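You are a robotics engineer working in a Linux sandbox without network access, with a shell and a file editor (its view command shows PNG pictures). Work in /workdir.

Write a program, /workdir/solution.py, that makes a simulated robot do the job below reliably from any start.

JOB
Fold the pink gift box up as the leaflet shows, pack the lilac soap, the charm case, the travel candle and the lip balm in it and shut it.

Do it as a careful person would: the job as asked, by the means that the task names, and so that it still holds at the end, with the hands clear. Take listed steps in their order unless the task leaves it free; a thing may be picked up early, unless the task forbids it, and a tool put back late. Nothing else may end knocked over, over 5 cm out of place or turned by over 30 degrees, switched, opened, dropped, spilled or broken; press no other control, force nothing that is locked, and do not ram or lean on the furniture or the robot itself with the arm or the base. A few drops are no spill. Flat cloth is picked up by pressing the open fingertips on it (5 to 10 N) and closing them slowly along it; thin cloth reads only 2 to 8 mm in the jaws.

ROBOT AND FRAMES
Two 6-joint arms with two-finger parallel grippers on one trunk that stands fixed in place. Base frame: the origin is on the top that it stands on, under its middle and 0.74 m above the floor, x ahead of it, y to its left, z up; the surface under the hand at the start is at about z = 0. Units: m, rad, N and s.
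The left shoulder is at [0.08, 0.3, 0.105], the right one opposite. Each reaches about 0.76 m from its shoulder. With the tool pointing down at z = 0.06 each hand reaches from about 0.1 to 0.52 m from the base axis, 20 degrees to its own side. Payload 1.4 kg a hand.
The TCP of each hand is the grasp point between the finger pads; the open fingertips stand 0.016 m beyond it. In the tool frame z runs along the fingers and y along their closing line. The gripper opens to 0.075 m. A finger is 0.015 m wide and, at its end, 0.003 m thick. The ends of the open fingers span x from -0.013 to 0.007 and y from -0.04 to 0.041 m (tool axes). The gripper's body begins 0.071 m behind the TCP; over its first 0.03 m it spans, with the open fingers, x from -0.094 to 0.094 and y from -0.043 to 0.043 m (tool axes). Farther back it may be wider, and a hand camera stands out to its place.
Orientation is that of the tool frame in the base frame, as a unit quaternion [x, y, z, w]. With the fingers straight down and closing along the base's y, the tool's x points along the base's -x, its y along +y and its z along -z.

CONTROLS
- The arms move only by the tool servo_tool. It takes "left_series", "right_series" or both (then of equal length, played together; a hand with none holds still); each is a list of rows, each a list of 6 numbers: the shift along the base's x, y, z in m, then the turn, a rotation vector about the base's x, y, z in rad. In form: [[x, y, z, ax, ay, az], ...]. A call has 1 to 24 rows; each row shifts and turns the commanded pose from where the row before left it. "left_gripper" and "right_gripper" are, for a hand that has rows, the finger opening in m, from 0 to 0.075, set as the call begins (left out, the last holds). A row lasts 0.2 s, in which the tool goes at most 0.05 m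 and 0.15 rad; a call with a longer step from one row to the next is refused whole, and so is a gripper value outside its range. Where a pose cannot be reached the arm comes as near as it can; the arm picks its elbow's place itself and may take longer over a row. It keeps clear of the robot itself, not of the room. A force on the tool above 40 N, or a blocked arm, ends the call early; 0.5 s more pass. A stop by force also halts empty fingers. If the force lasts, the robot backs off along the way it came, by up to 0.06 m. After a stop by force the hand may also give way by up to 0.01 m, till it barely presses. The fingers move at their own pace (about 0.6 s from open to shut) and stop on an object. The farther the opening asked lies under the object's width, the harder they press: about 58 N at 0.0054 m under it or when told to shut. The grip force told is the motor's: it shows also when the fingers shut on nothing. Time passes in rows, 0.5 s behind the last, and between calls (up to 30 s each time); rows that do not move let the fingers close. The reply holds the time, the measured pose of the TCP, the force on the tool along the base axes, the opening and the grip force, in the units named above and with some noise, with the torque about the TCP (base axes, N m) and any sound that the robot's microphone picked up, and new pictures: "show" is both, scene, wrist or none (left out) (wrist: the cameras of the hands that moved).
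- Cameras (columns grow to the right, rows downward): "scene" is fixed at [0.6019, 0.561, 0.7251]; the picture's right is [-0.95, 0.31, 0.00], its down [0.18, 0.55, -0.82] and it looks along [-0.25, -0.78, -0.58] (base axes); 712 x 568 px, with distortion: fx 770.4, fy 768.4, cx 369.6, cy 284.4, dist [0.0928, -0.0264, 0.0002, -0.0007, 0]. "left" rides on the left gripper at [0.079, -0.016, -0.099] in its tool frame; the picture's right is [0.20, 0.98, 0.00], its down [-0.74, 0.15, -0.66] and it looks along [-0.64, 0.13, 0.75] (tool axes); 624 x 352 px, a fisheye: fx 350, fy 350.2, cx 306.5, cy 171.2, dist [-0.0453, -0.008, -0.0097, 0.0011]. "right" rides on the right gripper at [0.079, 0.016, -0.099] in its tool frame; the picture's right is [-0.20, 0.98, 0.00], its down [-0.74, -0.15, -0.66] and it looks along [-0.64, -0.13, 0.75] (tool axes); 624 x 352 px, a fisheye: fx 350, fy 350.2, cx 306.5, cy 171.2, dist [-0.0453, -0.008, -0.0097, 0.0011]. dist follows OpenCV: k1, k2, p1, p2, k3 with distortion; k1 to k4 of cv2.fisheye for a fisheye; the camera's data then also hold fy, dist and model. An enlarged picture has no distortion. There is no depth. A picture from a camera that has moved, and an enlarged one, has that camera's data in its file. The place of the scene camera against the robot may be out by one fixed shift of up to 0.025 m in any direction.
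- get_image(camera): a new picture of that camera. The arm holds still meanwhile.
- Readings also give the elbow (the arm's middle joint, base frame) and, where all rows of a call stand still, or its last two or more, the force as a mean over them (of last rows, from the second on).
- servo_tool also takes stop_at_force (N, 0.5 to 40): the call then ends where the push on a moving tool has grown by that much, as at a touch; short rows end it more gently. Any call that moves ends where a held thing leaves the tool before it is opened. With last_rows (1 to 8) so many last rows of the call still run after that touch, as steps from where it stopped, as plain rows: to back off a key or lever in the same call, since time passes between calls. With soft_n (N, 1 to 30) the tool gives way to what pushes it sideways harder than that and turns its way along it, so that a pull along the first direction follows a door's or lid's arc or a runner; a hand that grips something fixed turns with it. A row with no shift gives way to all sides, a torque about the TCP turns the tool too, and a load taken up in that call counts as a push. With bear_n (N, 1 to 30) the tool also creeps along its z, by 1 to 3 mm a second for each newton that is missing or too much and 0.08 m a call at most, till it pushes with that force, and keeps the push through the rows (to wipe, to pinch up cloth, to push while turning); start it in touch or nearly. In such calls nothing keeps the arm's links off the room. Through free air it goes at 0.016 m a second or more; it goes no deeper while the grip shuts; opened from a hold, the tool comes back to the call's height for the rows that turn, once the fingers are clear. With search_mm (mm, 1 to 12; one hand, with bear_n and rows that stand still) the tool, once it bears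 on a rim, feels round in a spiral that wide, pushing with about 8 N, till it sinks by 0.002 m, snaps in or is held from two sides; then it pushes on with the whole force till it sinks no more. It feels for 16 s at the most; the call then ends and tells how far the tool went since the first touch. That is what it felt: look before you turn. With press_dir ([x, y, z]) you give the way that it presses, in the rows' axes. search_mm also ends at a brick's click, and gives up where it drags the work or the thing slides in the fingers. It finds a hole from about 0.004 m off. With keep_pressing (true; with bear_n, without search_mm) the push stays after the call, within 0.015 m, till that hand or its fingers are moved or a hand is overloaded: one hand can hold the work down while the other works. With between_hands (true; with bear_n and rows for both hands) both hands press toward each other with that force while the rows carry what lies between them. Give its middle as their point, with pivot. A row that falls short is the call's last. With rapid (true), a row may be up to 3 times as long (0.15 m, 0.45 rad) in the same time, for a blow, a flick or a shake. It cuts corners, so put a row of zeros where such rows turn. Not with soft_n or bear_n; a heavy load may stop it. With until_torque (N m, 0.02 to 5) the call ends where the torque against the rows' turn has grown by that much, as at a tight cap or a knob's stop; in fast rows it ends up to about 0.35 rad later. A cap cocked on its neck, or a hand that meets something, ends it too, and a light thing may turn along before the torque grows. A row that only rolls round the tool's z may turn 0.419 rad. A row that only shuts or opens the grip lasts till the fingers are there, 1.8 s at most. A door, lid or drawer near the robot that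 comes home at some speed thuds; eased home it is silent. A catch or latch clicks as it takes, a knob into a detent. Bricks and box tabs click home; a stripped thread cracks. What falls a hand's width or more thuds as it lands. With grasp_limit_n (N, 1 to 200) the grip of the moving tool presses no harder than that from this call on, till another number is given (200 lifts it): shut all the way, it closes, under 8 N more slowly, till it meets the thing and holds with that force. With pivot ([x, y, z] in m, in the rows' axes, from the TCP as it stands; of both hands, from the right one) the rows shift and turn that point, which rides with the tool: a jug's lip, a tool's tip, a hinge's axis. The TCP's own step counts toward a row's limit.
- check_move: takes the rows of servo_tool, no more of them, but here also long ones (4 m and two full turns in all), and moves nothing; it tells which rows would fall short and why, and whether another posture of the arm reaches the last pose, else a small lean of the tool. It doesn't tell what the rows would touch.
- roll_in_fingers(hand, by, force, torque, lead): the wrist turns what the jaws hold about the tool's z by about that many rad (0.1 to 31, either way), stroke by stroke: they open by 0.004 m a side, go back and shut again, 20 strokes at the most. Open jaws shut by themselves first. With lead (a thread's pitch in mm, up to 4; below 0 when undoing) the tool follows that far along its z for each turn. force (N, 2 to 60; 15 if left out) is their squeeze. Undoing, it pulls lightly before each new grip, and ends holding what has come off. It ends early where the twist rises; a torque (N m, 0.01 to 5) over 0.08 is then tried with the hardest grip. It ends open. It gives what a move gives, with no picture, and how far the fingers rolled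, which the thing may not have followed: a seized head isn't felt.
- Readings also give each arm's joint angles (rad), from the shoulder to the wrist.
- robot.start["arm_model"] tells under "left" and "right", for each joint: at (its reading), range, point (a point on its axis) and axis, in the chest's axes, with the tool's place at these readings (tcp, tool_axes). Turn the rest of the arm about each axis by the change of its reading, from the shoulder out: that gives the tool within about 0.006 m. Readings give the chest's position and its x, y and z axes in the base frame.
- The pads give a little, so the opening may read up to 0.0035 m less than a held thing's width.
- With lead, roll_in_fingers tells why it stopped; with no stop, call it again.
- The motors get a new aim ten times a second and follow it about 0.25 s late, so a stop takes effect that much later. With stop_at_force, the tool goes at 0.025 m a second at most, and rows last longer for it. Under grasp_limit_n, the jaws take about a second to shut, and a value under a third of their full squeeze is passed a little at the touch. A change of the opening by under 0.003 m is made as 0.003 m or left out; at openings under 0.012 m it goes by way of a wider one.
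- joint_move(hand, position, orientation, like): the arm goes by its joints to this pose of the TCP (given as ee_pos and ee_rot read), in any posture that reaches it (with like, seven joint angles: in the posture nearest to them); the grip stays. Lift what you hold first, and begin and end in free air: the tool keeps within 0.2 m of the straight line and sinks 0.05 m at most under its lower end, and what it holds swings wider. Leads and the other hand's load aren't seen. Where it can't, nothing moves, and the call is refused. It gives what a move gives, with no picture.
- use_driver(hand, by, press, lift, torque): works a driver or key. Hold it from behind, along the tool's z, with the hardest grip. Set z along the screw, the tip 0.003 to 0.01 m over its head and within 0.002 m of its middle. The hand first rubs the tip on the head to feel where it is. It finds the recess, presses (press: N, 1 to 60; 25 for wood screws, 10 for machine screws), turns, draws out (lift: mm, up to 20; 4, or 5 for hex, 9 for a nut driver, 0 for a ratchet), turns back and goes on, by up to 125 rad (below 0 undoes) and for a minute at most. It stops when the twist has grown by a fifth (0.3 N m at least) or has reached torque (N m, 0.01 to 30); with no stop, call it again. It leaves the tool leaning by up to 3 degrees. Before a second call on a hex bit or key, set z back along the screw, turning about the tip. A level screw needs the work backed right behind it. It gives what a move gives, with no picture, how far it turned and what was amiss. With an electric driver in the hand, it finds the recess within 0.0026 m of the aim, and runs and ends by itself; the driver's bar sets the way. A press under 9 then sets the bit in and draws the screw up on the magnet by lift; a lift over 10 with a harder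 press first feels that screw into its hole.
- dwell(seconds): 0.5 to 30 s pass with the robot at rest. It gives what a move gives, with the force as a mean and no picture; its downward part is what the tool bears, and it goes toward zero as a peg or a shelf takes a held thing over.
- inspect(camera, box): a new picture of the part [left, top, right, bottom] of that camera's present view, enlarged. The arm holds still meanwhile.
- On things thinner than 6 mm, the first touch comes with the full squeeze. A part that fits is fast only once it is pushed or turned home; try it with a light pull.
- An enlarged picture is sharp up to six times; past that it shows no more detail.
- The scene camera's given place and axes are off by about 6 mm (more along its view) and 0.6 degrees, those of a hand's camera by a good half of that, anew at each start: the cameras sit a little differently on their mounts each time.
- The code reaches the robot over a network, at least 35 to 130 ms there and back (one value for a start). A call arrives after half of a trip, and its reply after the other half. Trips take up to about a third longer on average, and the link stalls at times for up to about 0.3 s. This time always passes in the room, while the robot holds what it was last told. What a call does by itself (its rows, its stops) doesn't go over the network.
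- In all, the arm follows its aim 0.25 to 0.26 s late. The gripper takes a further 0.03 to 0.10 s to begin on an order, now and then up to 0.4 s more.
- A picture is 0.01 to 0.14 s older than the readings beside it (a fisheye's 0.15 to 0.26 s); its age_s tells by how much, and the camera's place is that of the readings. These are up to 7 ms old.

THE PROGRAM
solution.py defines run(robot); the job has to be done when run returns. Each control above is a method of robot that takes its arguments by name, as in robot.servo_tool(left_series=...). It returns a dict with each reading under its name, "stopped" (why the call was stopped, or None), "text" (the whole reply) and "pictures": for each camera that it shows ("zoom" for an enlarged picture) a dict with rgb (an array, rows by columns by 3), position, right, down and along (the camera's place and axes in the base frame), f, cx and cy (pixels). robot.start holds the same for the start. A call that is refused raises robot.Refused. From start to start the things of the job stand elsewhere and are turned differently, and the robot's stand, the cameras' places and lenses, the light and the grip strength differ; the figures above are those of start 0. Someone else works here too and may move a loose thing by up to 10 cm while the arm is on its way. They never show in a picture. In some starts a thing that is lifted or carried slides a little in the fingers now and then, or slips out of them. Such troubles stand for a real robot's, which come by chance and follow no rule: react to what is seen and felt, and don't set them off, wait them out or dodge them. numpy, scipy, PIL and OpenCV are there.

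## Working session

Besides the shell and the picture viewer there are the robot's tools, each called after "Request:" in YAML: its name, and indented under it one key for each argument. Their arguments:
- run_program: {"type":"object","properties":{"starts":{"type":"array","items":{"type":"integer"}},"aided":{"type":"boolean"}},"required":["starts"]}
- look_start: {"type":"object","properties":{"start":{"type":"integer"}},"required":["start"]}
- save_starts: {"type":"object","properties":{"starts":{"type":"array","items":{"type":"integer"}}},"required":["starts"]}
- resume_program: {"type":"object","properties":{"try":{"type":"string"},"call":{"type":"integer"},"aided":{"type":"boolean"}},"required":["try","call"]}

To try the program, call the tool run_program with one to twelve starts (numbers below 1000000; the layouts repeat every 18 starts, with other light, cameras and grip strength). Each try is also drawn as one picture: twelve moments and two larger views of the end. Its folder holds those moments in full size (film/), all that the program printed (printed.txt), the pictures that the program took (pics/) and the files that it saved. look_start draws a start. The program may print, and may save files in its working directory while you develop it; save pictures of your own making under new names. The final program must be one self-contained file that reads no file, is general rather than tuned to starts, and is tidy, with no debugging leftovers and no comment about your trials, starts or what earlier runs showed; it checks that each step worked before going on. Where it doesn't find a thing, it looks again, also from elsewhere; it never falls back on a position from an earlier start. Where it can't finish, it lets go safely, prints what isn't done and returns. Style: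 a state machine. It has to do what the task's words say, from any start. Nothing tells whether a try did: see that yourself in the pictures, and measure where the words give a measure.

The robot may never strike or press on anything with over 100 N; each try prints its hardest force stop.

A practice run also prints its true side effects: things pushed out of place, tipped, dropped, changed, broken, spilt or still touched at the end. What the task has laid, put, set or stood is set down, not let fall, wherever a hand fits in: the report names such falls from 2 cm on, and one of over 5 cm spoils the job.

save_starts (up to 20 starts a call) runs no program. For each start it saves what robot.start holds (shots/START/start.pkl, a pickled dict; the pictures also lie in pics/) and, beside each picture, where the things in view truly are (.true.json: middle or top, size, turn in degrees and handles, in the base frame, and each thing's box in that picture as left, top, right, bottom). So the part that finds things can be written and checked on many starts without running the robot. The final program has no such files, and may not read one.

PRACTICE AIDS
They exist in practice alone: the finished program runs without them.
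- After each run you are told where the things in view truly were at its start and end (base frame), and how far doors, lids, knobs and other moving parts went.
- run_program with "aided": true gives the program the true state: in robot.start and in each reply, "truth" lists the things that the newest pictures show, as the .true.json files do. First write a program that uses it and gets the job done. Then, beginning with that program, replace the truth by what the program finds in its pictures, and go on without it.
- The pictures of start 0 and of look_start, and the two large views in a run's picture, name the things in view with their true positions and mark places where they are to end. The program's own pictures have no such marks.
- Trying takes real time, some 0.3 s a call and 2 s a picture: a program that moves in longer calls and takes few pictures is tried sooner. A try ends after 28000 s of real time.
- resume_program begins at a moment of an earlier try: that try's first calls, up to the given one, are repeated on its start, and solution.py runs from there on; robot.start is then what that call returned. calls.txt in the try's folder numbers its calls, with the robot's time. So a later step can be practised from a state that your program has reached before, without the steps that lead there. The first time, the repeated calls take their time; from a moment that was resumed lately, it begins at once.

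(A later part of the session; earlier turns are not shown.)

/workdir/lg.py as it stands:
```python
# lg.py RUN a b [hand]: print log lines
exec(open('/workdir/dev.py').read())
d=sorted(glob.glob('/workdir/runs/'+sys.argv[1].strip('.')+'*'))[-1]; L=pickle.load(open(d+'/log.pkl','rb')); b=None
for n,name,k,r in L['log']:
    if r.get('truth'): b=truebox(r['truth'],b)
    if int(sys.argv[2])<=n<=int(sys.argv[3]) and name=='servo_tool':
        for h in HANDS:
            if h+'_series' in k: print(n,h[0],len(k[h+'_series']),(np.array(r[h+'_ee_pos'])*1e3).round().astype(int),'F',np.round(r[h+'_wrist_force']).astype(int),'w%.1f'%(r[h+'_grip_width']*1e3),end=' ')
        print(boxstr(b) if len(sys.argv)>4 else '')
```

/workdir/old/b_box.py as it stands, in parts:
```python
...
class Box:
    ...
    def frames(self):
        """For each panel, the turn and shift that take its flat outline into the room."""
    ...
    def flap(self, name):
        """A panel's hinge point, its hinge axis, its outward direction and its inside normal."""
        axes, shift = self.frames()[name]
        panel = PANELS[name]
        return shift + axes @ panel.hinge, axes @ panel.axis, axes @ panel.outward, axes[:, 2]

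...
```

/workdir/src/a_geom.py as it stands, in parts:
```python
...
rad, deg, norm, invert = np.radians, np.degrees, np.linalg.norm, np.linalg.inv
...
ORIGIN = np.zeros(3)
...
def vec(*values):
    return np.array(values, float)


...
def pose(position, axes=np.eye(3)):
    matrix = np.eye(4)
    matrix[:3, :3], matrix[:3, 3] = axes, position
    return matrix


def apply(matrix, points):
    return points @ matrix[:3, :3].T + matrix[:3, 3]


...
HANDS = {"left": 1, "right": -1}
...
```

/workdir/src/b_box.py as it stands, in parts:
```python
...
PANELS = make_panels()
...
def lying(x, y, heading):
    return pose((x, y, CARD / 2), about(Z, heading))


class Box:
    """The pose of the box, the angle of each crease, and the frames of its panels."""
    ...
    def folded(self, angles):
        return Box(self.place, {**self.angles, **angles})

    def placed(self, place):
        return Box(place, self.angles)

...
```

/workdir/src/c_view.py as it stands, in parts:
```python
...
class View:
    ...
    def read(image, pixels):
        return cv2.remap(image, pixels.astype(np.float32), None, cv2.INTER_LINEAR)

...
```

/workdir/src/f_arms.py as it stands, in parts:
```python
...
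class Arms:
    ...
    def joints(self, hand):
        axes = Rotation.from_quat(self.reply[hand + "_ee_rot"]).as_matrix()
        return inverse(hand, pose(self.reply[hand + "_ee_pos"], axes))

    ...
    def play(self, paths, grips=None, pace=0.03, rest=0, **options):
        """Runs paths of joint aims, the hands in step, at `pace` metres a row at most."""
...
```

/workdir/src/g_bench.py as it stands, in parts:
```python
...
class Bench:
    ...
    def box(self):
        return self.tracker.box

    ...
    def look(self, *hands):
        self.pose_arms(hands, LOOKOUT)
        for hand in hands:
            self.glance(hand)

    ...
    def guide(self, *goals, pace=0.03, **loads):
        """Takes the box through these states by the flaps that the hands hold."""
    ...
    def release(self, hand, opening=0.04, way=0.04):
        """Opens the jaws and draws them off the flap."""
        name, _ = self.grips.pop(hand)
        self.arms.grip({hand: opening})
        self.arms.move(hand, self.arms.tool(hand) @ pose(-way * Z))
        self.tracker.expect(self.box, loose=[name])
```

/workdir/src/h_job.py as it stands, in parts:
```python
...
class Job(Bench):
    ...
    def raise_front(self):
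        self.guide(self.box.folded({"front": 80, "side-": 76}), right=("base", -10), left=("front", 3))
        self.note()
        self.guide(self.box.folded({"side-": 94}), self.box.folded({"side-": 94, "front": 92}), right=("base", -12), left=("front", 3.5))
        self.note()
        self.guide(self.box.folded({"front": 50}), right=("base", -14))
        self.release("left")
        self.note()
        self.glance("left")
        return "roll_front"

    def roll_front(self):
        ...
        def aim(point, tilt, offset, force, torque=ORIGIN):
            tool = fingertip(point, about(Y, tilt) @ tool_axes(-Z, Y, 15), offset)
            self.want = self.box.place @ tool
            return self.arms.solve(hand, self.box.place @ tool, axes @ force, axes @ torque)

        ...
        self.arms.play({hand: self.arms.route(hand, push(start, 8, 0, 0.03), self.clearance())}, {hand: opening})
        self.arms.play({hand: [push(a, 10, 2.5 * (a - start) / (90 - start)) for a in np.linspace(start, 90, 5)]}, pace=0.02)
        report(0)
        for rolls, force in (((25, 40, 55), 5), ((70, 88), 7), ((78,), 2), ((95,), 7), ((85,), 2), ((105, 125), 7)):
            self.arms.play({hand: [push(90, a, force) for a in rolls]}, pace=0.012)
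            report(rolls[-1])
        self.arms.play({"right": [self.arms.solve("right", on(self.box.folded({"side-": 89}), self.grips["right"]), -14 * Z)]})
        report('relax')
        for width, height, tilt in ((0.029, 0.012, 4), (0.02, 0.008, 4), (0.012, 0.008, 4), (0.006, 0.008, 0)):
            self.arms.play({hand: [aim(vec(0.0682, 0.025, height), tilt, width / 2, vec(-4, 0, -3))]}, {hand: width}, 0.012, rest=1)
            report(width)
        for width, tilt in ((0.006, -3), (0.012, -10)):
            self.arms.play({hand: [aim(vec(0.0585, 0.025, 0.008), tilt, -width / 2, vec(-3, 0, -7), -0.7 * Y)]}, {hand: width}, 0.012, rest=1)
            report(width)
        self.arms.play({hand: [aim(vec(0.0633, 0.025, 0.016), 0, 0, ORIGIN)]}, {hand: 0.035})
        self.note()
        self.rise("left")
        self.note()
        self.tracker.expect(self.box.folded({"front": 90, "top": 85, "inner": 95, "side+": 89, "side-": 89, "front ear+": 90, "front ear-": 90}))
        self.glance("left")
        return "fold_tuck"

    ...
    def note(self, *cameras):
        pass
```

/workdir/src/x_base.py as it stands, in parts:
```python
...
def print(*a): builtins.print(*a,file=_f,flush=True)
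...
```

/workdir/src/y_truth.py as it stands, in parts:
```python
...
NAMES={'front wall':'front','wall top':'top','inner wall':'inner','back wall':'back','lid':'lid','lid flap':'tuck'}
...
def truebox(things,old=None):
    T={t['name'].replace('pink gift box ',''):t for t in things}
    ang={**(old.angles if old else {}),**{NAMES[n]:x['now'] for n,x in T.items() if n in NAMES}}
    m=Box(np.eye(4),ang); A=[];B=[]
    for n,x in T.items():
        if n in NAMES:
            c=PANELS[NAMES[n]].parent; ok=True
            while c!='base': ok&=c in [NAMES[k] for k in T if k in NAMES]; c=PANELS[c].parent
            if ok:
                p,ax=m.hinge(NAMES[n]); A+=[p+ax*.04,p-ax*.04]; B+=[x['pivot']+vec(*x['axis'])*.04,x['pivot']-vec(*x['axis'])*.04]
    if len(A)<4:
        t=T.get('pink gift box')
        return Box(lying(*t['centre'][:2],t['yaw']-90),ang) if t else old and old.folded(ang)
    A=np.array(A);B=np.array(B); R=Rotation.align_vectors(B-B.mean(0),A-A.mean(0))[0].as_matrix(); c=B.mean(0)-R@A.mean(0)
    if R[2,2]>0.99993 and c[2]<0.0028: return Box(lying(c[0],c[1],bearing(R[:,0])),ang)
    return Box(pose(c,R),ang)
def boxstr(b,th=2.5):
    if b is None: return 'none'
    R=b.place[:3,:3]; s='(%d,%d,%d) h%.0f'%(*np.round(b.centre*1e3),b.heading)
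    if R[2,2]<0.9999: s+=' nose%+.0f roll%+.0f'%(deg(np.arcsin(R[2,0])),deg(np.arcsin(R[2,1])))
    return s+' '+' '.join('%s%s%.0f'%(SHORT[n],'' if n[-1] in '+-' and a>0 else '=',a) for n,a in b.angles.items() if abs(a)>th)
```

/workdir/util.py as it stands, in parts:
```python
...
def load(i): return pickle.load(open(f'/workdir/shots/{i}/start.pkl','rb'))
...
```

```bash
cd /workdir && ./out 170
```

```text
== roll_front call 131 t 245 (267,46,2) h70 fr=38 s+60 fe+56 be+83 s-92 fe-88 be-84
   133 (0, [-1.0, -1.0, -4.0]) (267,46,2) h70 fr=90 to=5 in=4 s+59 fe+92 be+83 s-92 fe-90 be-84 | w 36.9 2.1 F [2, 4, 1] [0, 1, 16]
   134 (55, [1.0, 0.0, 1.0]) (267,45,2) h70 fr=91 to=37 in=12 s+62 fe+106 be+83 s-92 fe-90 be-84 | w 36.6 2.1 F [2, 6, 5] [-1, 0, 17]
   135 (88, [0.0, 1.0, 4.0]) (267,45,2) h70 fr=91 to=65 in=13 s+77 fe+121 be+83 s-92 fe-90 be-84 | w 36.9 2.1 F [0, 9, 10] [1, 1, 16]
   136 (78, [-2.0, 0.0, 4.0]) (267,45,2) h70 fr=91 to=65 in=10 s+77 fe+116 be+83 s-92 fe-90 be-84 | w 36.9 2.1 F [2, 3, 3] [0, -1, 17]
   137 (95, [-2.0, 1.0, 6.0]) (267,45,2) h70 fr=91 to=67 in=15 s+81 fe+118 be+83 s-92 fe-90 be-84 | w 36.9 2.1 F [0, 6, 11] [0, 0, 17]
   138 (85, [-5.0, -0.0, 5.0]) (267,45,2) h70 fr=90 to=67 in=12 s+80 fe+114 be+83 s-92 fe-90 be-84 | w 36.9 2.1 F [2, 2, 5] [0, -1, 18]
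   139 (125, [-8.0, -0.0, 5.0]) (267,45,2) h70 fr=90 to=70 in=44 s+86 fe+95 be+83 s-92 fe-90 be-84 | w 36.9 2.1 F [0, 2, 6] [1, 0, 17]
   140 ('relax', [-9.0, -0.0, 4.0]) (267,45,2) h70 fr=90 to=73 in=42 s+87 fe+95 be+83 s-90 fe-90 be-84 | w 37.2 2.1 F [0, 1, 6] [-1, 1, 15]
   142 (0.029, [-6.0, -2.0, 8.0]) (267,45,2) h70 fr=91 to=96 in=46 s+90 fe+92 be+83 s-90 fe-90 be-84 | w 27.3 2.1 F [0, 4, 7] [-2, 0, 15]
   144 (0.02, [-7.0, -2.0, 11.0]) (267,44,2) h71 fr=90 to=96 in=60 s+90 fe+90 be+83 s-90 fe-90 be-84 | w 19.5 2.1 F [1, 3, 12] [-1, 0, 16]
   145 (0.012, [-9.0, -2.0, 12.0]) (267,44,2) h71 fr=88 to=91 in=70 s+90 fe+90 be+83 s-90 fe-90 be-84 | w 17.1 2.1 F [2, 6, 13] [0, 1, 16]
   146 (0.006, [-12.0, -2.0, 12.0]) (267,44,2) h71 fr=88 to=91 in=70 s+90 fe+90 be+83 s-90 fe-90 be-84 | w 16.8 2.1 F [1, 8, 11] [-1, 1, 17]
   147 (0.006, [-8.0, -2.0, 12.0]) (267,44,2) h71 fr=91 to=84 in=76 s+89 fe+90 be+83 s-90 fe-90 be-84 | w 16.8 2.1 F [1, 4, 16] [-1, 1, 16]
   148 (0.012, [-11.0, -1.0, 12.0]) (267,44,2) h71 fr=91 to=84 in=78 s+89 fe+92 be+83 s-90 fe-93 be-84 | w 18.0 2.1 F [1, 8, 16] [0, 2, 17]
   149  (267,44,3) h70 fr=87 to=82 in=63 s+89 fe+89 be+83 s-90 fe-89 be-84 | w 35.1 2.1 F [0, -4, -1] [-2, -1, 16]
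   150  (267,45,2) h70 fr=70 to=59 in=43 s+82 fe+86 be+83 s-89 fe-88 be-84 | w 34.8 2.1 F [0, 0, -1] [1, 2, 16]
== END fold_tuck call 151 t 271 (267,45,2) h70 fr=70 to=59 in=43 s+82 fe+86 be+83 s-89 fe-88 be-84
```

```bash
cd /workdir
python3 - <<'E'
s=open('src/h_job.py').read()
s=s.replace('''        for width, height, tilt in ((0.029, 0.012, 4), (0.02, 0.008, 4), (0.012, 0.008, 4), (0.006, 0.008, 0)):
            self.arms.play({hand: [aim(vec(0.0682, 0.025, height), tilt, width / 2, vec(-4, 0, -3))]}''','''        for width, height, load in ((0.03, 0.012, 3), (0.02, 0.019, 0), (0.012, 0.019, 0), (0.006, 0.018, 0)):
            self.arms.play({hand: [aim(vec(0.0682, 0.025, height), 0, width / 2, vec(-3, 0, -load))]}''')
s=s.replace("vec(0.0585, 0.025, 0.008), tilt","vec(0.0585, 0.025, 0.015), tilt").replace("vec(0.0633, 0.025, 0.016), 0, 0, ORIGIN)]}, {hand: 0.035}","vec(0.0633, 0.025, 0.018), 0, 0, ORIGIN)]}, {hand: 0.035}")
open('src/h_job.py','w').write(s)
E
./mkdev from=039:roll_front last=fold_tuck
```

```text
resume 039_start15 call 130
```

Request:
resume_program:
  try: "039_start15"
  call: 130
  aided: true

```text
start 15: the program ran to its end; ended at 269 s after 22 calls; force stops 0; side effects: pamper box left side is still touched; picture: runs/046_start15/film.png
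truly, at the start (base frame, m): pink gift box middle [0.198, 0.074, 0.002], turned 91.0 degrees; lilac soap middle [0.235, -0.197, 0.013], turned -100.0 degrees; pink gift box inside top [0.197, 0.074, 0.003], turned 91.0 degrees; charm case middle [0.198, -0.108, 0.015], turned -169.0 degrees; travel candle middle [0.369, 0.265, 0.014], turned 104.0 degrees; lip balm middle [0.21, 0.448, 0.012], turned -155.0 degrees; pink gift box right front ear middle [0.286, 0.189, 0.002], turned to -0.0 degrees (shut 90.0, open 0.0); pink gift box inner wall middle [0.336, 0.078, 0.002], turned to 0.0 degrees (shut 90.0, open 0.0); pink gift box right side middle [0.196, 0.187, 0.002], turned to 0.0 degrees (shut 90.0, open 0.0); pink gift box wall top middle [0.311, 0.077, 0.002], turned to -0.0 degrees (shut 90.0, open 0.0); pink gift box front wall middle [0.287, 0.076, 0.002], turned to -0.0 degrees (shut 90.0, open 0.0); pink gift box left front ear middle [0.291, -0.036, 0.002], turned to -0.0 degrees (shut 90.0, open 0.0); pink gift box right back ear middle [0.108, 0.185, 0.002], turned to 0.0 degrees (shut 90.0, open 0.0); pink gift box left side middle [0.201, -0.039, 0.002], turned to 0.0 degrees (shut 90.0, open 0.0); pink gift box back wall middle [0.11, 0.072, 0.002], turned to -0.0 degrees (shut 90.0, open 0.0); pink gift box left back ear middle [0.113, -0.041, 0.002], turned to 0.0 degrees (shut 90.0, open 0.0)
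truly, at the end (base frame, m): pink gift box middle [0.266, 0.044, 0.002], turned 161.0 degrees; lilac soap middle [0.245, -0.428, 0.013], turned -126.0 degrees; pink gift box inside top [0.266, 0.042, 0.003], turned 161.0 degrees; charm case middle [0.27, -0.249, 0.015], turned 175.0 degrees; travel candle middle [0.306, 0.473, 0.014], turned 128.0 degrees; lip balm middle [0.21, 0.448, 0.012], turned -155.0 degrees; pink gift box left side middle [0.353, 0.014, 0.023], turned to 89.5 degrees (shut 90.0, open 0.0); pink gift box wall top middle [0.287, 0.104, 0.045], turned to 78.0 degrees (shut 90.0, open 0.0); pink gift box left back ear middle [0.308, -0.041, 0.023], turned to 83.5 degrees (shut 90.0, open 0.0); pink gift box inner wall middle [0.286, 0.1, 0.025], turned to 100.8 degrees (shut 90.0, open 0.0); pink gift box front wall middle [0.288, 0.107, 0.023], turned to 89.5 degrees (shut 90.0, open 0.0); pink gift box right front ear middle [0.226, 0.125, 0.024], turned to 89.5 degrees (shut 90.0, open 0.0); pink gift box left front ear middle [0.348, 0.083, 0.023], turned to 89.5 degrees (shut 90.0, open 0.0); pink gift box right side middle [0.179, 0.074, 0.023], turned to 88.5 degrees (shut 90.0, open 0.0); pink gift box back wall middle [0.237, -0.04, 0.002], turned to 0.2 degrees (shut 90.0, open 0.0); pink gift box left lid wing middle [0.307, -0.154, 0.002], turned to 0.4 degrees (shut 90.0, open 0.0)
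truly, parts that move: pink gift box right front ear turns from 90 (shut) to 0 (open) degrees: -0 at the start, -0 to 120.7 on the way, 89.5 at the end; pink gift box inner wall turns from 90 (shut) to 0 (open) degrees: 0 at the start, 0 to 110.6 on the way, 100.8 at the end; pink gift box right side turns from 90 (shut) to 0 (open) degrees: 0 at the start, 0 to 90.2 on the way, 88.5 at the end; pink gift box wall top turns from 90 (shut) to 0 (open) degrees: -0 at the start, -0 to 96.1 on the way, 78 at the end; pink gift box front wall turns from 90 (shut) to 0 (open) degrees: -0 at the start, -0 to 90.8 on the way, 89.5 at the end; pink gift box left front ear turns from 90 (shut) to 0 (open) degrees: -0 at the start, -0 to 90.2 on the way, 89.5 at the end; pink gift box right back ear turns from 90 (shut) to 0 (open) degrees: 0 at the start, 0 to 83.1 on the way, 83.1 at the end; pink gift box left side turns from 90 (shut) to 0 (open) degrees: 0 at the start, 0 to 92.1 on the way, 89.5 at the end
```

```bash
cd /workdir && ./out 170
```

```text
== roll_front call 131 t 245 (267,46,2) h70 fr=38 s+60 fe+56 be+83 s-92 fe-88 be-84
   133 (0, [0.0, -0.0, -3.0]) (267,46,2) h70 fr=90 to=4 in=3 s+59 fe+91 be+83 s-92 fe-90 be-84 | w 36.9 2.1 F [3, 3, 0] [0, 0, 16]
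   134 (55, [2.0, 1.0, 2.0]) (267,45,2) h70 fr=91 to=34 in=12 s+61 fe+105 be+83 s-92 fe-90 be-84 | w 36.6 2.1 F [2, 6, 5] [-1, 0, 17]
   135 (88, [0.0, 1.0, 4.0]) (267,45,2) h70 fr=91 to=65 in=13 s+77 fe+121 be+83 s-92 fe-90 be-84 | w 36.9 2.1 F [0, 8, 10] [1, 0, 16]
   136 (78, [-3.0, 0.0, 3.0]) (267,45,2) h70 fr=91 to=65 in=10 s+77 fe+117 be+83 s-92 fe-90 be-84 | w 36.9 2.1 F [3, 3, 4] [-1, -1, 18]
   137 (95, [-3.0, 1.0, 6.0]) (267,45,2) h70 fr=91 to=67 in=16 s+81 fe+118 be+83 s-92 fe-90 be-84 | w 36.9 2.1 F [0, 8, 10] [0, -1, 16]
   138 (85, [-5.0, -0.0, 5.0]) (267,45,2) h70 fr=90 to=66 in=12 s+81 fe+112 be+83 s-92 fe-90 be-84 | w 36.9 2.1 F [0, 3, 4] [-1, -1, 18]
   139 (125, [-9.0, -1.0, 4.0]) (267,45,2) h70 fr=90 to=69 in=45 s+86 fe+95 be+83 s-92 fe-90 be-84 | w 36.9 2.1 F [0, 2, 6] [-1, 0, 17]
   140 ('relax', [-9.0, -0.0, 4.0]) (267,45,2) h70 fr=90 to=72 in=43 s+87 fe+94 be+83 s-90 fe-90 be-84 | w 37.2 2.1 F [0, 1, 6] [-1, 1, 15]
   141 (0.03, [-5.0, -1.0, 9.0]) (267,45,2) h70 fr=90 to=96 in=47 s+90 fe+92 be+83 s-90 fe-90 be-84 | w 27.6 2.1 F [1, 2, 8] [-2, 0, 15]
   143 (0.02, [-6.0, -2.0, 1.0]) (266,44,2) h71 fr=88 to=87 in=71 s+89 fe+90 be+83 s-90 fe-90 be-84 | w 20.4 2.1 F [1, 3, 0] [-2, 0, 16]
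   144 (0.012, [-7.0, -1.0, 2.0]) (266,44,2) h71 fr=90 to=73 in=97 s+88 fe+90 be+83 s-90 fe-90 be-84 | w 13.2 2.1 F [1, 2, 0] [-1, 0, 16]
   145 (0.006, [-9.0, -1.0, 3.0]) (266,44,2) h71 fr=90 to=70 in=111 s+88 fe+90 be+83 s-90 fe-90 be-84 | w 8.7 2.1 F [2, -1, 3] [-1, 0, 16]
   146 (0.006, [-4.0, -1.0, 4.0]) (266,44,2) h71 fr=91 to=72 in=109 s+88 fe+90 be+83 s-90 fe-90 be-84 | w 8.7 2.1 F [-1, 2, 9] [-1, 0, 16]
   147 (0.012, [-5.0, 2.0, -7.0]) (266,44,2) h71 fr=91 to=79 in=102 s+89 fe+90 be+83 s-90 fe-90 be-84 | w 12.9 2.1 F [0, 3, 2] [-1, -1, 16]
   148  (266,44,2) h71 fr=89 to=78 in=101 s+88 fe+90 be+83 s-90 fe-90 be-84 | w 35.1 2.1 F [0, -2, 1] [-2, -2, 17]
   149  (266,44,2) h71 fr=89 to=78 in=101 s+88 fe+90 be+83 s-90 fe-90 be-84 | w 35.1 2.1 F [0, 0, -1] [-1, 0, 16]
== END fold_tuck call 150 t 268 (266,44,2) h71 fr=89 to=78 in=101 s+88 fe+90 be+83 s-90 fe-90 be-84
```

```bash
cd /workdir && ./mkdev from=046:fold_tuck
```

```text
resume 046_start15 call 150
```

Request:
resume_program:
  try: "046_start15"
  call: 150
  aided: true

```text
start 15: the program ran to its end; ended at 271 s after 4 calls; force stops 1, the hardest at 40 N; side effects: pamper box is still touched; picture: runs/047_start15/film.png
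truly, at the start (base frame, m): pink gift box middle [0.198, 0.074, 0.002], turned 91.0 degrees; lilac soap middle [0.235, -0.197, 0.013], turned -100.0 degrees; pink gift box inside top [0.197, 0.074, 0.003], turned 91.0 degrees; charm case middle [0.198, -0.108, 0.015], turned -169.0 degrees; travel candle middle [0.369, 0.265, 0.014], turned 104.0 degrees; lip balm middle [0.21, 0.448, 0.012], turned -155.0 degrees; pink gift box right front ear middle [0.286, 0.189, 0.002], turned to -0.0 degrees (shut 90.0, open 0.0); pink gift box inner wall middle [0.336, 0.078, 0.002], turned to 0.0 degrees (shut 90.0, open 0.0); pink gift box right side middle [0.196, 0.187, 0.002], turned to 0.0 degrees (shut 90.0, open 0.0); pink gift box wall top middle [0.311, 0.077, 0.002], turned to -0.0 degrees (shut 90.0, open 0.0); pink gift box front wall middle [0.287, 0.076, 0.002], turned to -0.0 degrees (shut 90.0, open 0.0); pink gift box left front ear middle [0.291, -0.036, 0.002], turned to -0.0 degrees (shut 90.0, open 0.0); pink gift box right back ear middle [0.108, 0.185, 0.002], turned to 0.0 degrees (shut 90.0, open 0.0); pink gift box left side middle [0.201, -0.039, 0.002], turned to 0.0 degrees (shut 90.0, open 0.0); pink gift box back wall middle [0.11, 0.072, 0.002], turned to -0.0 degrees (shut 90.0, open 0.0); pink gift box left back ear middle [0.113, -0.041, 0.002], turned to 0.0 degrees (shut 90.0, open 0.0)
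truly, at the end (base frame, m): pink gift box middle [0.267, 0.043, 0.002], turned 160.0 degrees; lilac soap middle [0.245, -0.428, 0.013], turned -126.0 degrees; pink gift box inside top [0.266, 0.041, 0.003], turned 160.0 degrees; charm case middle [0.27, -0.249, 0.015], turned 175.0 degrees; travel candle middle [0.306, 0.473, 0.014], turned 128.0 degrees; lip balm middle [0.21, 0.448, 0.012], turned -155.0 degrees; pink gift box left back ear middle [0.307, -0.047, 0.023], turned to 72.4 degrees (shut 90.0, open 0.0); pink gift box wall top middle [0.288, 0.102, 0.045], turned to 78.1 degrees (shut 90.0, open 0.0); pink gift box left side middle [0.353, 0.012, 0.023], turned to 89.7 degrees (shut 90.0, open 0.0); pink gift box inner wall middle [0.287, 0.099, 0.025], turned to 100.8 degrees (shut 90.0, open 0.0); pink gift box front wall middle [0.289, 0.106, 0.023], turned to 89.4 degrees (shut 90.0, open 0.0); pink gift box right front ear middle [0.227, 0.124, 0.024], turned to 89.5 degrees (shut 90.0, open 0.0); pink gift box back wall middle [0.237, -0.041, 0.002], turned to 0.0 degrees (shut 90.0, open 0.0); pink gift box left front ear middle [0.349, 0.081, 0.023], turned to 89.5 degrees (shut 90.0, open 0.0); pink gift box right side middle [0.18, 0.073, 0.023], turned to 88.5 degrees (shut 90.0, open 0.0); pink gift box left lid wing middle [0.305, -0.156, 0.002], turned to 0.4 degrees (shut 90.0, open 0.0)
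truly, parts that move: pink gift box right front ear turns from 90 (shut) to 0 (open) degrees: -0 at the start, -0 to 120.7 on the way, 89.5 at the end; pink gift box inner wall turns from 90 (shut) to 0 (open) degrees: 0 at the start, 0 to 110.6 on the way, 100.8 at the end; pink gift box right side turns from 90 (shut) to 0 (open) degrees: 0 at the start, 0 to 90.2 on the way, 88.5 at the end; pink gift box wall top turns from 90 (shut) to 0 (open) degrees: -0 at the start, -0 to 96.1 on the way, 78.1 at the end; pink gift box front wall turns from 90 (shut) to 0 (open) degrees: -0 at the start, -0 to 90.8 on the way, 89.4 at the end; pink gift box left front ear turns from 90 (shut) to 0 (open) degrees: -0 at the start, -0 to 90.2 on the way, 89.5 at the end; pink gift box right back ear turns from 90 (shut) to 0 (open) degrees: 0 at the start, 0 to 83.1 on the way, 83.1 at the end; pink gift box left side turns from 90 (shut) to 0 (open) degrees: 0 at the start, 0 to 92.1 on the way, 89.7 at the end
```

```bash
cd /workdir && ./out 170
```

```text
== fold_tuck call 151 t 270 (266,44,2) h71 fr=89 to=78 in=101 s+88 fe+90 be+83 s-90 fe-90 be-84
Traceback (most recent call last):
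  File "solution.py", line 896, in fold_tuck
    self.release("right")
    ~~~~~~~~~~~~^^^^^^^^^
  File "solution.py", line 730, in release
    self.arms.grip({hand: opening})
    ~~~~~~~~~~~~~~^^^^^^^^^^^^^^^^^
  File "solution.py", line 567, in grip
    self.play({hand: [self.aim[hand]] for hand in grips}, grips)
    ~~~~~~~~~^^^^^^^^^^^^^^^^^^^^^^^^^^^^^^^^^^^^^^^^^^^^^^^^^^^
  File "solution.py", line 542, in play
    raise Trouble(reason)
<run_path>.Trouble: stopped in row 1 (right hand): the force on the tool passed its limit at 40 N (the readings are from after the stop); the commanded pose is now the me

== END fold_tuck call 152 t 271 (267,42,2) h70 fr=89 to=78 in=101 s+88 fe+90 be+83 s-90 fe-90 be-72
```

```bash
cd /workdir && python3 - <<'E'
s=open('src/g_bench.py').read()
s=s.replace('''        """Opens the jaws and draws them off the flap."""
        name, _ = self.grips.pop(hand)
''','''        """Takes the load off the jaws, opens them and draws them off the flap."""
        name, _ = self.grips.pop(hand)
        self.arms.play({hand: [self.arms.joints(hand)]})
''')
open('src/g_bench.py','w').write(s)
s=open('src/h_job.py').read()
s=s.replace('''        self.release("right")
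        self.look("right")
        self.take_from''','''        self.release("right", 0.018)
        self.look("right")
        self.take_from''')
open('src/h_job.py','w').write(s)
E
./mkdev from=046:fold_tuck
```

```text
resume 046_start15 call 150
```

Request:
resume_program:
  try: "046_start15"
  call: 150
  aided: true

```text
start 15: the program ran to its end; ended at 327 s after 36 calls; force stops 1, the hardest at 40 N; side effects: none; picture: runs/048_start15/film.png
truly, at the start (base frame, m): pink gift box middle [0.198, 0.074, 0.002], turned 91.0 degrees; lilac soap middle [0.235, -0.197, 0.013], turned -100.0 degrees; pink gift box inside top [0.197, 0.074, 0.003], turned 91.0 degrees; charm case middle [0.198, -0.108, 0.015], turned -169.0 degrees; travel candle middle [0.369, 0.265, 0.014], turned 104.0 degrees; lip balm middle [0.21, 0.448, 0.012], turned -155.0 degrees; pink gift box right front ear middle [0.286, 0.189, 0.002], turned to -0.0 degrees (shut 90.0, open 0.0); pink gift box inner wall middle [0.336, 0.078, 0.002], turned to 0.0 degrees (shut 90.0, open 0.0); pink gift box right side middle [0.196, 0.187, 0.002], turned to 0.0 degrees (shut 90.0, open 0.0); pink gift box wall top middle [0.311, 0.077, 0.002], turned to -0.0 degrees (shut 90.0, open 0.0); pink gift box front wall middle [0.287, 0.076, 0.002], turned to -0.0 degrees (shut 90.0, open 0.0); pink gift box left front ear middle [0.291, -0.036, 0.002], turned to -0.0 degrees (shut 90.0, open 0.0); pink gift box right back ear middle [0.108, 0.185, 0.002], turned to 0.0 degrees (shut 90.0, open 0.0); pink gift box left side middle [0.201, -0.039, 0.002], turned to 0.0 degrees (shut 90.0, open 0.0); pink gift box back wall middle [0.11, 0.072, 0.002], turned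 to -0.0 degrees (shut 90.0, open 0.0); pink gift box left back ear middle [0.113, -0.041, 0.002], turned to 0.0 degrees (shut 90.0, open 0.0)
truly, at the end (base frame, m): pink gift box middle [0.134, -0.008, 0.002], turned -90.0 degrees; lilac soap middle [0.245, -0.428, 0.013], turned -126.0 degrees; pink gift box inside top [0.136, -0.008, 0.003], turned -90.0 degrees; charm case middle [0.271, -0.25, 0.015], turned 174.0 degrees; travel candle middle [0.306, 0.473, 0.014], turned 128.0 degrees; lip balm middle [0.21, 0.448, 0.012], turned -155.0 degrees; pink gift box left lid wing middle [0.309, 0.094, 0.002], turned to 0.4 degrees (shut 90.0, open 0.0); pink gift box left back ear middle [0.2, 0.059, 0.024], turned to 83.4 degrees (shut 90.0, open 0.0); pink gift box lid middle [0.306, -0.009, 0.002], turned to -0.0 degrees (shut 90.0, open 0.0); pink gift box lid flap middle [0.379, -0.009, 0.014], turned to 48.1 degrees (shut 90.0, open 0.0); pink gift box back wall middle [0.223, -0.009, 0.002], turned to -0.3 degrees (shut 90.0, open 0.0); pink gift box left side middle [0.135, 0.084, 0.023], turned to 88.4 degrees (shut 90.0, open 0.0); pink gift box right lid wing middle [0.308, -0.112, 0.002], turned to 0.3 degrees (shut 90.0, open 0.0); pink gift box right back ear middle [0.2, -0.076, 0.024], turned to 83.0 degrees (shut 90.0, open 0.0); pink gift box left front ear middle [0.071, 0.057, 0.024], turned to 89.5 degrees (shut 90.0, open 0.0); pink gift box inner wall middle [0.075, -0.008, 0.025], turned to 100.9 degrees (shut 90.0, open 0.0)
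truly, parts that move: pink gift box right front ear turns from 90 (shut) to 0 (open) degrees: -0 at the start, -0 to 89.6 on the way, 89.5 at the end; pink gift box inner wall turns from 90 (shut) to 0 (open) degrees: 0 at the start, 0 to 102.1 on the way, 100.9 at the end; pink gift box right side turns from 90 (shut) to 0 (open) degrees: 0 at the start, 0 to 88.5 on the way, 88.4 at the end; pink gift box wall top turns from 90 (shut) to 0 (open) degrees: -0 at the start, -0 to 78.7 on the way, 77.9 at the end; pink gift box front wall turns from 90 (shut) to 0 (open) degrees: -0 at the start, -0 to 89.6 on the way, 89.5 at the end; pink gift box left front ear turns from 90 (shut) to 0 (open) degrees: -0 at the start, -0 to 89.6 on the way, 89.5 at the end; pink gift box right back ear turns from 90 (shut) to 0 (open) degrees: 0 at the start, 0 to 83.1 on the way, 83 at the end; pink gift box left side turns from 90 (shut) to 0 (open) degrees: 0 at the start, 0 to 89.5 on the way, 88.4 at the end
```

```bash
cd /workdir && ./out 170
```

```text
== fold_tuck call 151 t 270 (266,44,2) h71 fr=89 to=78 in=101 s+88 fe+90 be+83 s-90 fe-90 be-84
   162  (284,146,8) h90 nose-6 roll-0 fr=90 to=79 in=102 s+88 fe+90 be+83 s-89 fe-90 be-84 | w 8.7 75.0 F [1, -1, 1] [2, 0, 0]
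   166  (281,148,2) h90 fr=90 to=78 in=102 li=4 tu=22 s+88 fe+90 be+83 s-89 fe-90 be-84 | w 8.7 2.1 F [0, 1, 2] [-1, -1, 1]
   172  (280,148,2) h90 fr=90 to=78 in=101 tu=93 s+88 fe+90 be+83 s-88 fe-90 be-83 | w 74.7 2.1 F [-1, 0, -1] [0, -2, 2]
   173  (156,-3,2) h178 fr=90 to=78 in=101 tu=86 s+88 fe+90 be+83 s-88 fe-90 be-83 | w 74.7 2.1 F [-1, -1, 0] [0, 0, 1]
   174  (131,-9,13) h180 nose-8 roll+1 fr=90 to=78 in=101 ba=3 li=4 tu=80 s+88 fe+90 be+83 s-88 fe-90 be-83 | w 74.7 2.1 F [-1, 0, 0] [-1, 0, 0]
== fold_wings call 182 t 318 (135,-9,2) h180 fr=90 to=78 in=101 tu=48 s+88 fe+90 be+83 s-88 fe-90 be-83
ready, dict.fromkeys(grips, opening), self.clearance())
    ~~~~~~~~~~~~~~~~^^^^^^^^^^^^^^^^^^^^^^^^^^^^^^^^^^^^^^^^^^^^^^^^^^^^^^^^
  File "solution.py", line 591, in travel
    self.play({hand: self.route(hand, self.solve(hand, tool), height)
    ~~~~~~~~~^^^^^^^^^^^^^^^^^^^^^^^^^^^^^^^^^^^^^^^^^^^^^^^^^^^^^^^^
               for hand, tool in goals.items()}, grips, 0.048, rest)
               ^^^^^^^^^^^^^^^^^^^^^^^^^^^^^^^^^^^^^^^^^^^^^^^^^^^^^
  File "solution.py", line 542, in play
    raise Trouble(reason)
<run_path>.Trouble: stopped in row 15 (left hand): the force on the tool passed its limit at 40 N (the readings are from after the stop); the commanded pose is now the me

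== END fold_wings call 184 t 326 (135,-9,2) h180 fr=90 to=78 in=101 tu=48 s+88 fe+90 be+83 s-88 fe-90 be-83
```

```bash
cd /workdir && python3 - <<'E'
s=open('src/h_job.py').read()
i=s.index('''        self.release("left")
        self.look("left")
        self.guide(self.box.folded({"tuck": 95'''); j=s.index('''        self.release("right")
        self.look(*HANDS)
        return "fold_wings"''')
s=s[:i]+'''        self.guide(self.box.folded({"tuck": 30, "back": 34}))
        self.note()
        self.guide(self.box.folded({"tuck": 92, "back": 12}))
        self.note()
        self.release("left")
        self.look("left")
        self.guide(self.box.placed(lying(0.15, 0, 180)).folded({"tuck": 70}))
        self.note()
'''+s[j:]
open('src/h_job.py','w').write(s)
E
./mkdev from=046:fold_tuck
```

```text
resume 046_start15 call 150
```

Request:
resume_program:
  try: "046_start15"
  call: 150
  aided: true

```text
start 15: the program ran to its end; ended at 327 s after 37 calls; force stops 1, the hardest at 40 N; side effects: none; picture: runs/049_start15/film.png
truly, at the start (base frame, m): pink gift box middle [0.198, 0.074, 0.002], turned 91.0 degrees; lilac soap middle [0.235, -0.197, 0.013], turned -100.0 degrees; pink gift box inside top [0.197, 0.074, 0.003], turned 91.0 degrees; charm case middle [0.198, -0.108, 0.015], turned -169.0 degrees; travel candle middle [0.369, 0.265, 0.014], turned 104.0 degrees; lip balm middle [0.21, 0.448, 0.012], turned -155.0 degrees; pink gift box right front ear middle [0.286, 0.189, 0.002], turned to -0.0 degrees (shut 90.0, open 0.0); pink gift box inner wall middle [0.336, 0.078, 0.002], turned to 0.0 degrees (shut 90.0, open 0.0); pink gift box right side middle [0.196, 0.187, 0.002], turned to 0.0 degrees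 (shut 90.0, open 0.0); pink gift box wall top middle [0.311, 0.077, 0.002], turned to -0.0 degrees (shut 90.0, open 0.0); pink gift box front wall middle [0.287, 0.076, 0.002], turned to -0.0 degrees (shut 90.0, open 0.0); pink gift box left front ear middle [0.291, -0.036, 0.002], turned to -0.0 degrees (shut 90.0, open 0.0); pink gift box right back ear middle [0.108, 0.185, 0.002], turned to 0.0 degrees (shut 90.0, open 0.0); pink gift box left side middle [0.201, -0.039, 0.002], turned to 0.0 degrees (shut 90.0, open 0.0); pink gift box back wall middle [0.11, 0.072, 0.002], turned to -0.0 degrees (shut 90.0, open 0.0); pink gift box left back ear middle [0.113, -0.041, 0.002], turned to 0.0 degrees (shut 90.0, open 0.0)
truly, at the end (base frame, m): pink gift box middle [0.147, -0.006, 0.002], turned -91.0 degrees; lilac soap middle [0.245, -0.428, 0.013], turned -126.0 degrees; pink gift box inside top [0.149, -0.006, 0.003], turned -91.0 degrees; charm case middle [0.27, -0.249, 0.015], turned 175.0 degrees; travel candle middle [0.306, 0.473, 0.014], turned 128.0 degrees; lip balm middle [0.21, 0.448, 0.012], turned -155.0 degrees; pink gift box left lid wing middle [0.323, 0.093, 0.008], turned to 0.4 degrees (shut 90.0, open 0.0); pink gift box lid middle [0.318, -0.01, 0.007], turned to 5.4 degrees (shut 90.0, open 0.0); pink gift box left back ear middle [0.215, 0.06, 0.024], turned to 83.4 degrees (shut 90.0, open 0.0); pink gift box lid flap middle [0.389, -0.011, 0.027], turned to 51.3 degrees (shut 90.0, open 0.0); pink gift box back wall middle [0.235, -0.008, 0.002], turned to -0.1 degrees (shut 90.0, open 0.0); pink gift box left side middle [0.149, 0.086, 0.023], turned to 88.4 degrees (shut 90.0, open 0.0); pink gift box right lid wing middle [0.319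, -0.113, 0.008], turned to 0.2 degrees (shut 90.0, open 0.0); pink gift box right back ear middle [0.212, -0.075, 0.024], turned to 83.0 degrees (shut 90.0, open 0.0); pink gift box left front ear middle [0.085, 0.06, 0.024], turned to 89.5 degrees (shut 90.0, open 0.0); pink gift box inner wall middle [0.087, -0.005, 0.025], turned to 101.1 degrees (shut 90.0, open 0.0)
truly, parts that move: pink gift box right front ear turns from 90 (shut) to 0 (open) degrees: -0 at the start, -0 to 89.8 on the way, 89.5 at the end; pink gift box inner wall turns from 90 (shut) to 0 (open) degrees: 0 at the start, 0 to 102.2 on the way, 101.1 at the end; pink gift box right side turns from 90 (shut) to 0 (open) degrees: 0 at the start, 0 to 88.6 on the way, 88.4 at the end; pink gift box wall top turns from 90 (shut) to 0 (open) degrees: -0 at the start, -0 to 78.7 on the way, 77.8 at the end; pink gift box front wall turns from 90 (shut) to 0 (open) degrees: -0 at the start, -0 to 90.3 on the way, 89.5 at the end; pink gift box left front ear turns from 90 (shut) to 0 (open) degrees: -0 at the start, -0 to 89.8 on the way, 89.5 at the end; pink gift box right back ear turns from 90 (shut) to 0 (open) degrees: 0 at the start, 0 to 83.1 on the way, 83 at the end; pink gift box left side turns from 90 (shut) to 0 (open) degrees: 0 at the start, 0 to 89.5 on the way, 88.4 at the end
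```

```bash
cd /workdir && sed -i 's/^def boxstr(b,th=2.5):/def boxstr(b,th=2.5):\n    if b is not None and b.angles["tuck"]>10: b=b.folded({n:0 for n in ("front","top","inner","side+","side-","front ear+","front ear-") if 74<b.angles[n]<106})/' src/y_truth.py; ./out 170 | sed 's/fr=[0-9]* to=[0-9]* in=10[0-9]//; s/s+88 fe+90//; s/s-8[89] fe-90//'
```

```text
== fold_tuck call 151 t 270 (266,44,2) h71   be+83 s-90 fe-90 be-84
   162  (282,147,9) h90 nose-6 roll-0   be+83  be-84 | w 8.4 75.0 F [1, 0, 1] [1, 0, 0]
   166  (282,147,3) h90 nose-1 roll+0  li=4 tu=22  be+83  be-84 | w 8.4 2.1 F [-1, 1, 1] [0, -1, 1]
   167  (280,149,3) h89 nose-1 roll+0  li=20 tu=27 s+89 fe+90 be+83  be-84 | w 8.4 2.1 F [0, 2, 2] [-1, -3, -2]
   168  (280,149,2) h89  li=11 tu=90 s+89 fe+90 be+83  be-84 | w 8.4 2.1 F [-1, 1, 1] [1, -2, 1]
   174  (152,-6,2) h179  li=10 tu=72  be+83  be-84 | w 74.4 2.1 F [0, 0, -1] [0, 0, 0]
== fold_wings call 180 t 316 (147,-6,2) h179  li=5 tu=51  be+83  be-83
053, in run
    j.state=getattr(j,j.state)()
            ~~~~~~~~~~~~~~~~~~^^
  File "solution.py", line 927, in fold_wings
    self.take(grips, shape)
    ~~~~~~~~~^^^^^^^^^^^^^^
  File "solution.py", line 692, in take
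    self.arms.play({hand: self.arms.line(hand, tool) for hand, tool in tools.items()},
    ~~~~~~~~~~~~~~^^^^^^^^^^^^^^^^^^^^^^^^^^^^^^^^^^^^^^^^^^^^^^^^^^^^^^^^^^^^^^^^^^^^
                   pace=0.02)
                   ^^^^^^^^^^
  File "solution.py", line 542, in play
    raise Trouble(reason)
<run_path>.Trouble: stopped in row 3 (left hand): the force on the tool passed its limit at 40 N (the readings are from after the stop); the commanded pose is now the mea

== END fold_wings call 185 t 327 (147,-6,2) h179  li=5 tu=51  be+83  be-83
```

```bash
cd /workdir && python3 lg.py . 165 169 | cut -c1-150; echo; python3 - <<'E'
exec(open('/workdir/dev.py').read())
L=pickle.load(open('runs/049_start15/log.pkl','rb'))
for n,name,k,r in L['log']:
    if n in (166,167,168):
        print(n,r['right_ee_pos'],Rotation.from_quat(r['right_ee_rot']).as_matrix()[:,2],r['right_moment'],r['left_ee_pos'],r['left_moment'])
        for t in r['truth']:
            if any(w in t['name'] for w in ('back wall','lid')): print('   ',t['name'],t['now'],t['pivot'])
E
```

```text
165 l 1 [281 206  33] F [0 2 2] w8.4 
166 r 3 [ 282 -110   31] F [ 0 -1  1] w2.1 
167 l 8 [280 207  33] F [0 2 2] w8.4 167 r 8 [281 -69 120] F [-1 -3 -2] w2.1 
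168 l 8 [280 207  33] F [-1  1  1] w8.4 168 r 8 [279 -72  64] F [ 1 -2  1] w2.1 
169 l 1 [280 208  33] F [1 0 0] w8.4 

166 [0.2815, -0.1098, 0.0308] [ 0.3219  0.8452 -0.4267] [0.19, -0.05, -0.07] [0.2799, 0.2065, 0.0326] [0.06, 0.03, 0.03]
    pink gift box lid flap 22.3 [0.281, -0.084, 0.016]
    pink gift box lid 3.9 [0.281, 0.038, 0.005]
    pink gift box left lid wing 0.4 [0.368, -0.024, 0.01]
167 [0.2807, -0.069, 0.1197] [ 0.3229  0.4377 -0.8391] [0.13, -0.09, -0.04] [0.2795, 0.2074, 0.0326] [-0.12, 0.16, 0.07]
    pink gift box lid flap 27.2 [0.279, -0.058, 0.09]
    pink gift box lid 20.5 [0.28, 0.041, 0.017]
    pink gift box left lid wing 0.4 [0.366, -0.01, 0.054]
168 [0.2793, -0.072, 0.0637] [ 0.3136 -0.1963 -0.929 ] [0.14, 0.13, 0.0] [0.2795, 0.2074, 0.0326] [0.11, -0.03, 0.0]
    pink gift box lid flap 89.9 [0.278, -0.08, 0.033]
    pink gift box lid 10.8 [0.28, 0.039, 0.004]
    pink gift box left lid wing 0.4 [0.366, -0.022, 0.019]
```

```bash
cd /workdir && python3 - <<'E'
s=open('src/h_job.py').read()
s=s.replace('{"tuck": 30, "back": 34}','{"tuck": 30, "lid": 27, "back": 27}').replace('{"tuck": 92, "back": 12}','{"tuck": 92, "lid": 12, "back": 12}').replace('.folded({"tuck": 70}))','.folded({"tuck": 62}))')
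open('src/h_job.py','w').write(s)
s=open('src/y_truth.py').read()
s=s.replace('''    if R[2,2]>0.99993''','''    for child,par in (('lid','back'),('lid flap','lid'),('wall top','front')):
        if child in T and par not in [NAMES[k] for k in T if k in NAMES]:
            p=apply(invert(Box(pose(c,R),ang).frames[PANELS[par].parent]),vec(*T[child]['pivot']))-PANELS[par].hinge
            ang[par]=deg(np.arctan2(p[2],p@PANELS[par].outward))
    if R[2,2]>0.99993''')
open('src/y_truth.py','w').write(s)
E
./mkdev from=046:fold_tuck && python3 dry.py
```

```text
resume 046_start15 call 150
== fold_tuck call 151 t 0 (266,44,2) h71 fr=89 to=78 in=101 s+88 fe+90 be+83 s-90 fe-90 be-84
   warn ['look', 'pose_arms'] {('body', 'body'): 0.024}
   warn ['look', 'pose_arms'] {('cam', 'wrist'): 0.003, ('cam', 'fore'): 0.013}
== fold_wings call 176 t 45 (266,44,2) h71 fr=89 to=78 in=101 s+88 fe+90 be+83 s-90 fe-90 be-84
   warn ['guide'] {('tight', 'right'): array([ 0.99,  0.7 ,  1.3 ,  1.54, -0.8 ,  1.22])}
== crease_wings call 196 t 93 (266,44,2) h71 fr=89 to=78 in=101 s+88 fe+90 be+83 s-90 fe-90 be-84
== pack call 216 t 135 (266,44,2) h71 fr=89 to=78 in=101 s+88 fe+90 be+83 s-90 fe-90 be-84
== END done call 216 t 135 (266,44,2) h71 fr=89 to=78 in=101 s+88 fe+90 be+83 s-90 fe-90 be-84
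```

Request:
resume_program:
  try: "046_start15"
  call: 150
  aided: true

```text
start 15: the program ran to its end; ended at 304 s after 26 calls; force stops 0; side effects: pamper box flap is still touched; picture: runs/050_start15/film.png
truly, at the start (base frame, m): pink gift box middle [0.198, 0.074, 0.002], turned 91.0 degrees; lilac soap middle [0.235, -0.197, 0.013], turned -100.0 degrees; pink gift box inside top [0.197, 0.074, 0.003], turned 91.0 degrees; charm case middle [0.198, -0.108, 0.015], turned -169.0 degrees; travel candle middle [0.369, 0.265, 0.014], turned 104.0 degrees; lip balm middle [0.21, 0.448, 0.012], turned -155.0 degrees; pink gift box right front ear middle [0.286, 0.189, 0.002], turned to -0.0 degrees (shut 90.0, open 0.0); pink gift box inner wall middle [0.336, 0.078, 0.002], turned to 0.0 degrees (shut 90.0, open 0.0); pink gift box right side middle [0.196, 0.187, 0.002], turned to 0.0 degrees (shut 90.0, open 0.0); pink gift box wall top middle [0.311, 0.077, 0.002], turned to -0.0 degrees (shut 90.0, open 0.0); pink gift box front wall middle [0.287, 0.076, 0.002], turned to -0.0 degrees (shut 90.0, open 0.0); pink gift box left front ear middle [0.291, -0.036, 0.002], turned to -0.0 degrees (shut 90.0, open 0.0); pink gift box right back ear middle [0.108, 0.185, 0.002], turned to 0.0 degrees (shut 90.0, open 0.0); pink gift box left side middle [0.201, -0.039, 0.002], turned to 0.0 degrees (shut 90.0, open 0.0); pink gift box back wall middle [0.11, 0.072, 0.002], turned to -0.0 degrees (shut 90.0, open 0.0); pink gift box left back ear middle [0.113, -0.041, 0.002], turned to 0.0 degrees (shut 90.0, open 0.0)
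truly, at the end (base frame, m): pink gift box middle [0.281, 0.154, 0.002], turned 179.0 degrees; lilac soap middle [0.245, -0.428, 0.013], turned -126.0 degrees; pink gift box inside top [0.281, 0.152, 0.003], turned 179.0 degrees; charm case middle [0.272, -0.25, 0.015], turned 173.0 degrees; travel candle middle [0.306, 0.473, 0.014], turned 128.0 degrees; lip balm middle [0.21, 0.448, 0.012], turned -155.0 degrees; pink gift box lid flap middle [0.277, -0.063, 0.065], turned to 91.3 degrees (shut 90.0, open 0.0); pink gift box lid middle [0.278, -0.013, 0.026], turned to 21.2 degrees (shut 90.0, open 0.0); pink gift box left lid wing middle [0.381, -0.017, 0.027], turned to 0.4 degrees (shut 90.0, open 0.0); pink gift box wall top middle [0.282, 0.217, 0.045], turned to 78.4 degrees (shut 90.0, open 0.0); pink gift box right lid wing middle [0.175, -0.014, 0.027], turned to 0.2 degrees (shut 90.0, open 0.0); pink gift box inner wall middle [0.282, 0.214, 0.025], turned to 100.5 degrees (shut 90.0, open 0.0); pink gift box right back ear middle [0.212, 0.089, 0.024], turned to 83.0 degrees (shut 90.0, open 0.0); pink gift box right side middle [0.189, 0.155, 0.023], turned to 88.5 degrees (shut 90.0, open 0.0); pink gift box front wall middle [0.282, 0.221, 0.023], turned to 89.4 degrees (shut 90.0, open 0.0); pink gift box back wall middle [0.279, 0.066, 0.002], turned to 1.1 degrees (shut 90.0, open 0.0)
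truly, parts that move: pink gift box right front ear turns from 90 (shut) to 0 (open) degrees: -0 at the start, -0 to 89.8 on the way, 89.5 at the end; pink gift box inner wall turns from 90 (shut) to 0 (open) degrees: 0 at the start, 0 to 101.8 on the way, 100.5 at the end; pink gift box right side turns from 90 (shut) to 0 (open) degrees: 0 at the start, 0 to 88.6 on the way, 88.5 at the end; pink gift box wall top turns from 90 (shut) to 0 (open) degrees: -0 at the start, -0 to 79 on the way, 78.4 at the end; pink gift box front wall turns from 90 (shut) to 0 (open) degrees: -0 at the start, -0 to 90.4 on the way, 89.4 at the end; pink gift box left front ear turns from 90 (shut) to 0 (open) degrees: -0 at the start, -0 to 89.8 on the way, 89.5 at the end; pink gift box right back ear turns from 90 (shut) to 0 (open) degrees: 0 at the start, 0 to 83.1 on the way, 83 at the end; pink gift box left side turns from 90 (shut) to 0 (open) degrees: 0 at the start, 0 to 89.5 on the way, 88.5 at the end
```

```bash
cd /workdir && ./out 170
```

```text
== fold_tuck call 151 t 270 (266,44,2) h71 fr=89 to=78 in=101 s+88 fe+90 be+83 s-90 fe-90 be-84
   162  (284,147,8) h90 nose-6 roll-0 fr=90 to=79 in=102 s+88 fe+90 be+83 s-89 fe-90 be-84 | w 8.7 75.0 F [0, -1, 1] [2, 0, 0]
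   168  (282,153,2) h90 li=5 tu=22 be+83 be-84 | w 8.4 2.1 F [0, 2, 2] [0, -4, 1]
   169  (281,154,2) h89 ba=14 li=37 tu=32 be+83 be-84 | w 8.4 2.1 F [-1, 2, 1] [1, -2, 0]
   170  (281,154,2) h89 li=21 tu=91 be+83 be-84 | w 8.4 2.1 F [-1, 1, 2] [-1, -1, 0]
olution.py", line 644, in look
    self.pose_arms(hands, LOOKOUT)
    ~~~~~~~~~~~~~~^^^^^^^^^^^^^^^^
  File "solution.py", line 640, in pose_arms
    self.arms.play({hand: self.arms.route(hand, mirrored(hand, posture), self.clearance())
    ~~~~~~~~~~~~~~^^^^^^^^^^^^^^^^^^^^^^^^^^^^^^^^^^^^^^^^^^^^^^^^^^^^^^^^^^^^^^^^^^^^^^^^
                    for hand in hands}, dict.fromkeys(hands, OPEN), 0.048, rest=1)
                    ^^^^^^^^^^^^^^^^^^^^^^^^^^^^^^^^^^^^^^^^^^^^^^^^^^^^^^^^^^^^^^
  File "solution.py", line 542, in play
    raise Trouble(reason)
<run_path>.Trouble: stopped in row 10 (left hand): the arm was blocked (arm near the other arm); the commanded pose is now the measured one

== END fold_tuck call 174 t 304 (281,154,2) h89 li=21 tu=91 be+83 be-84
```

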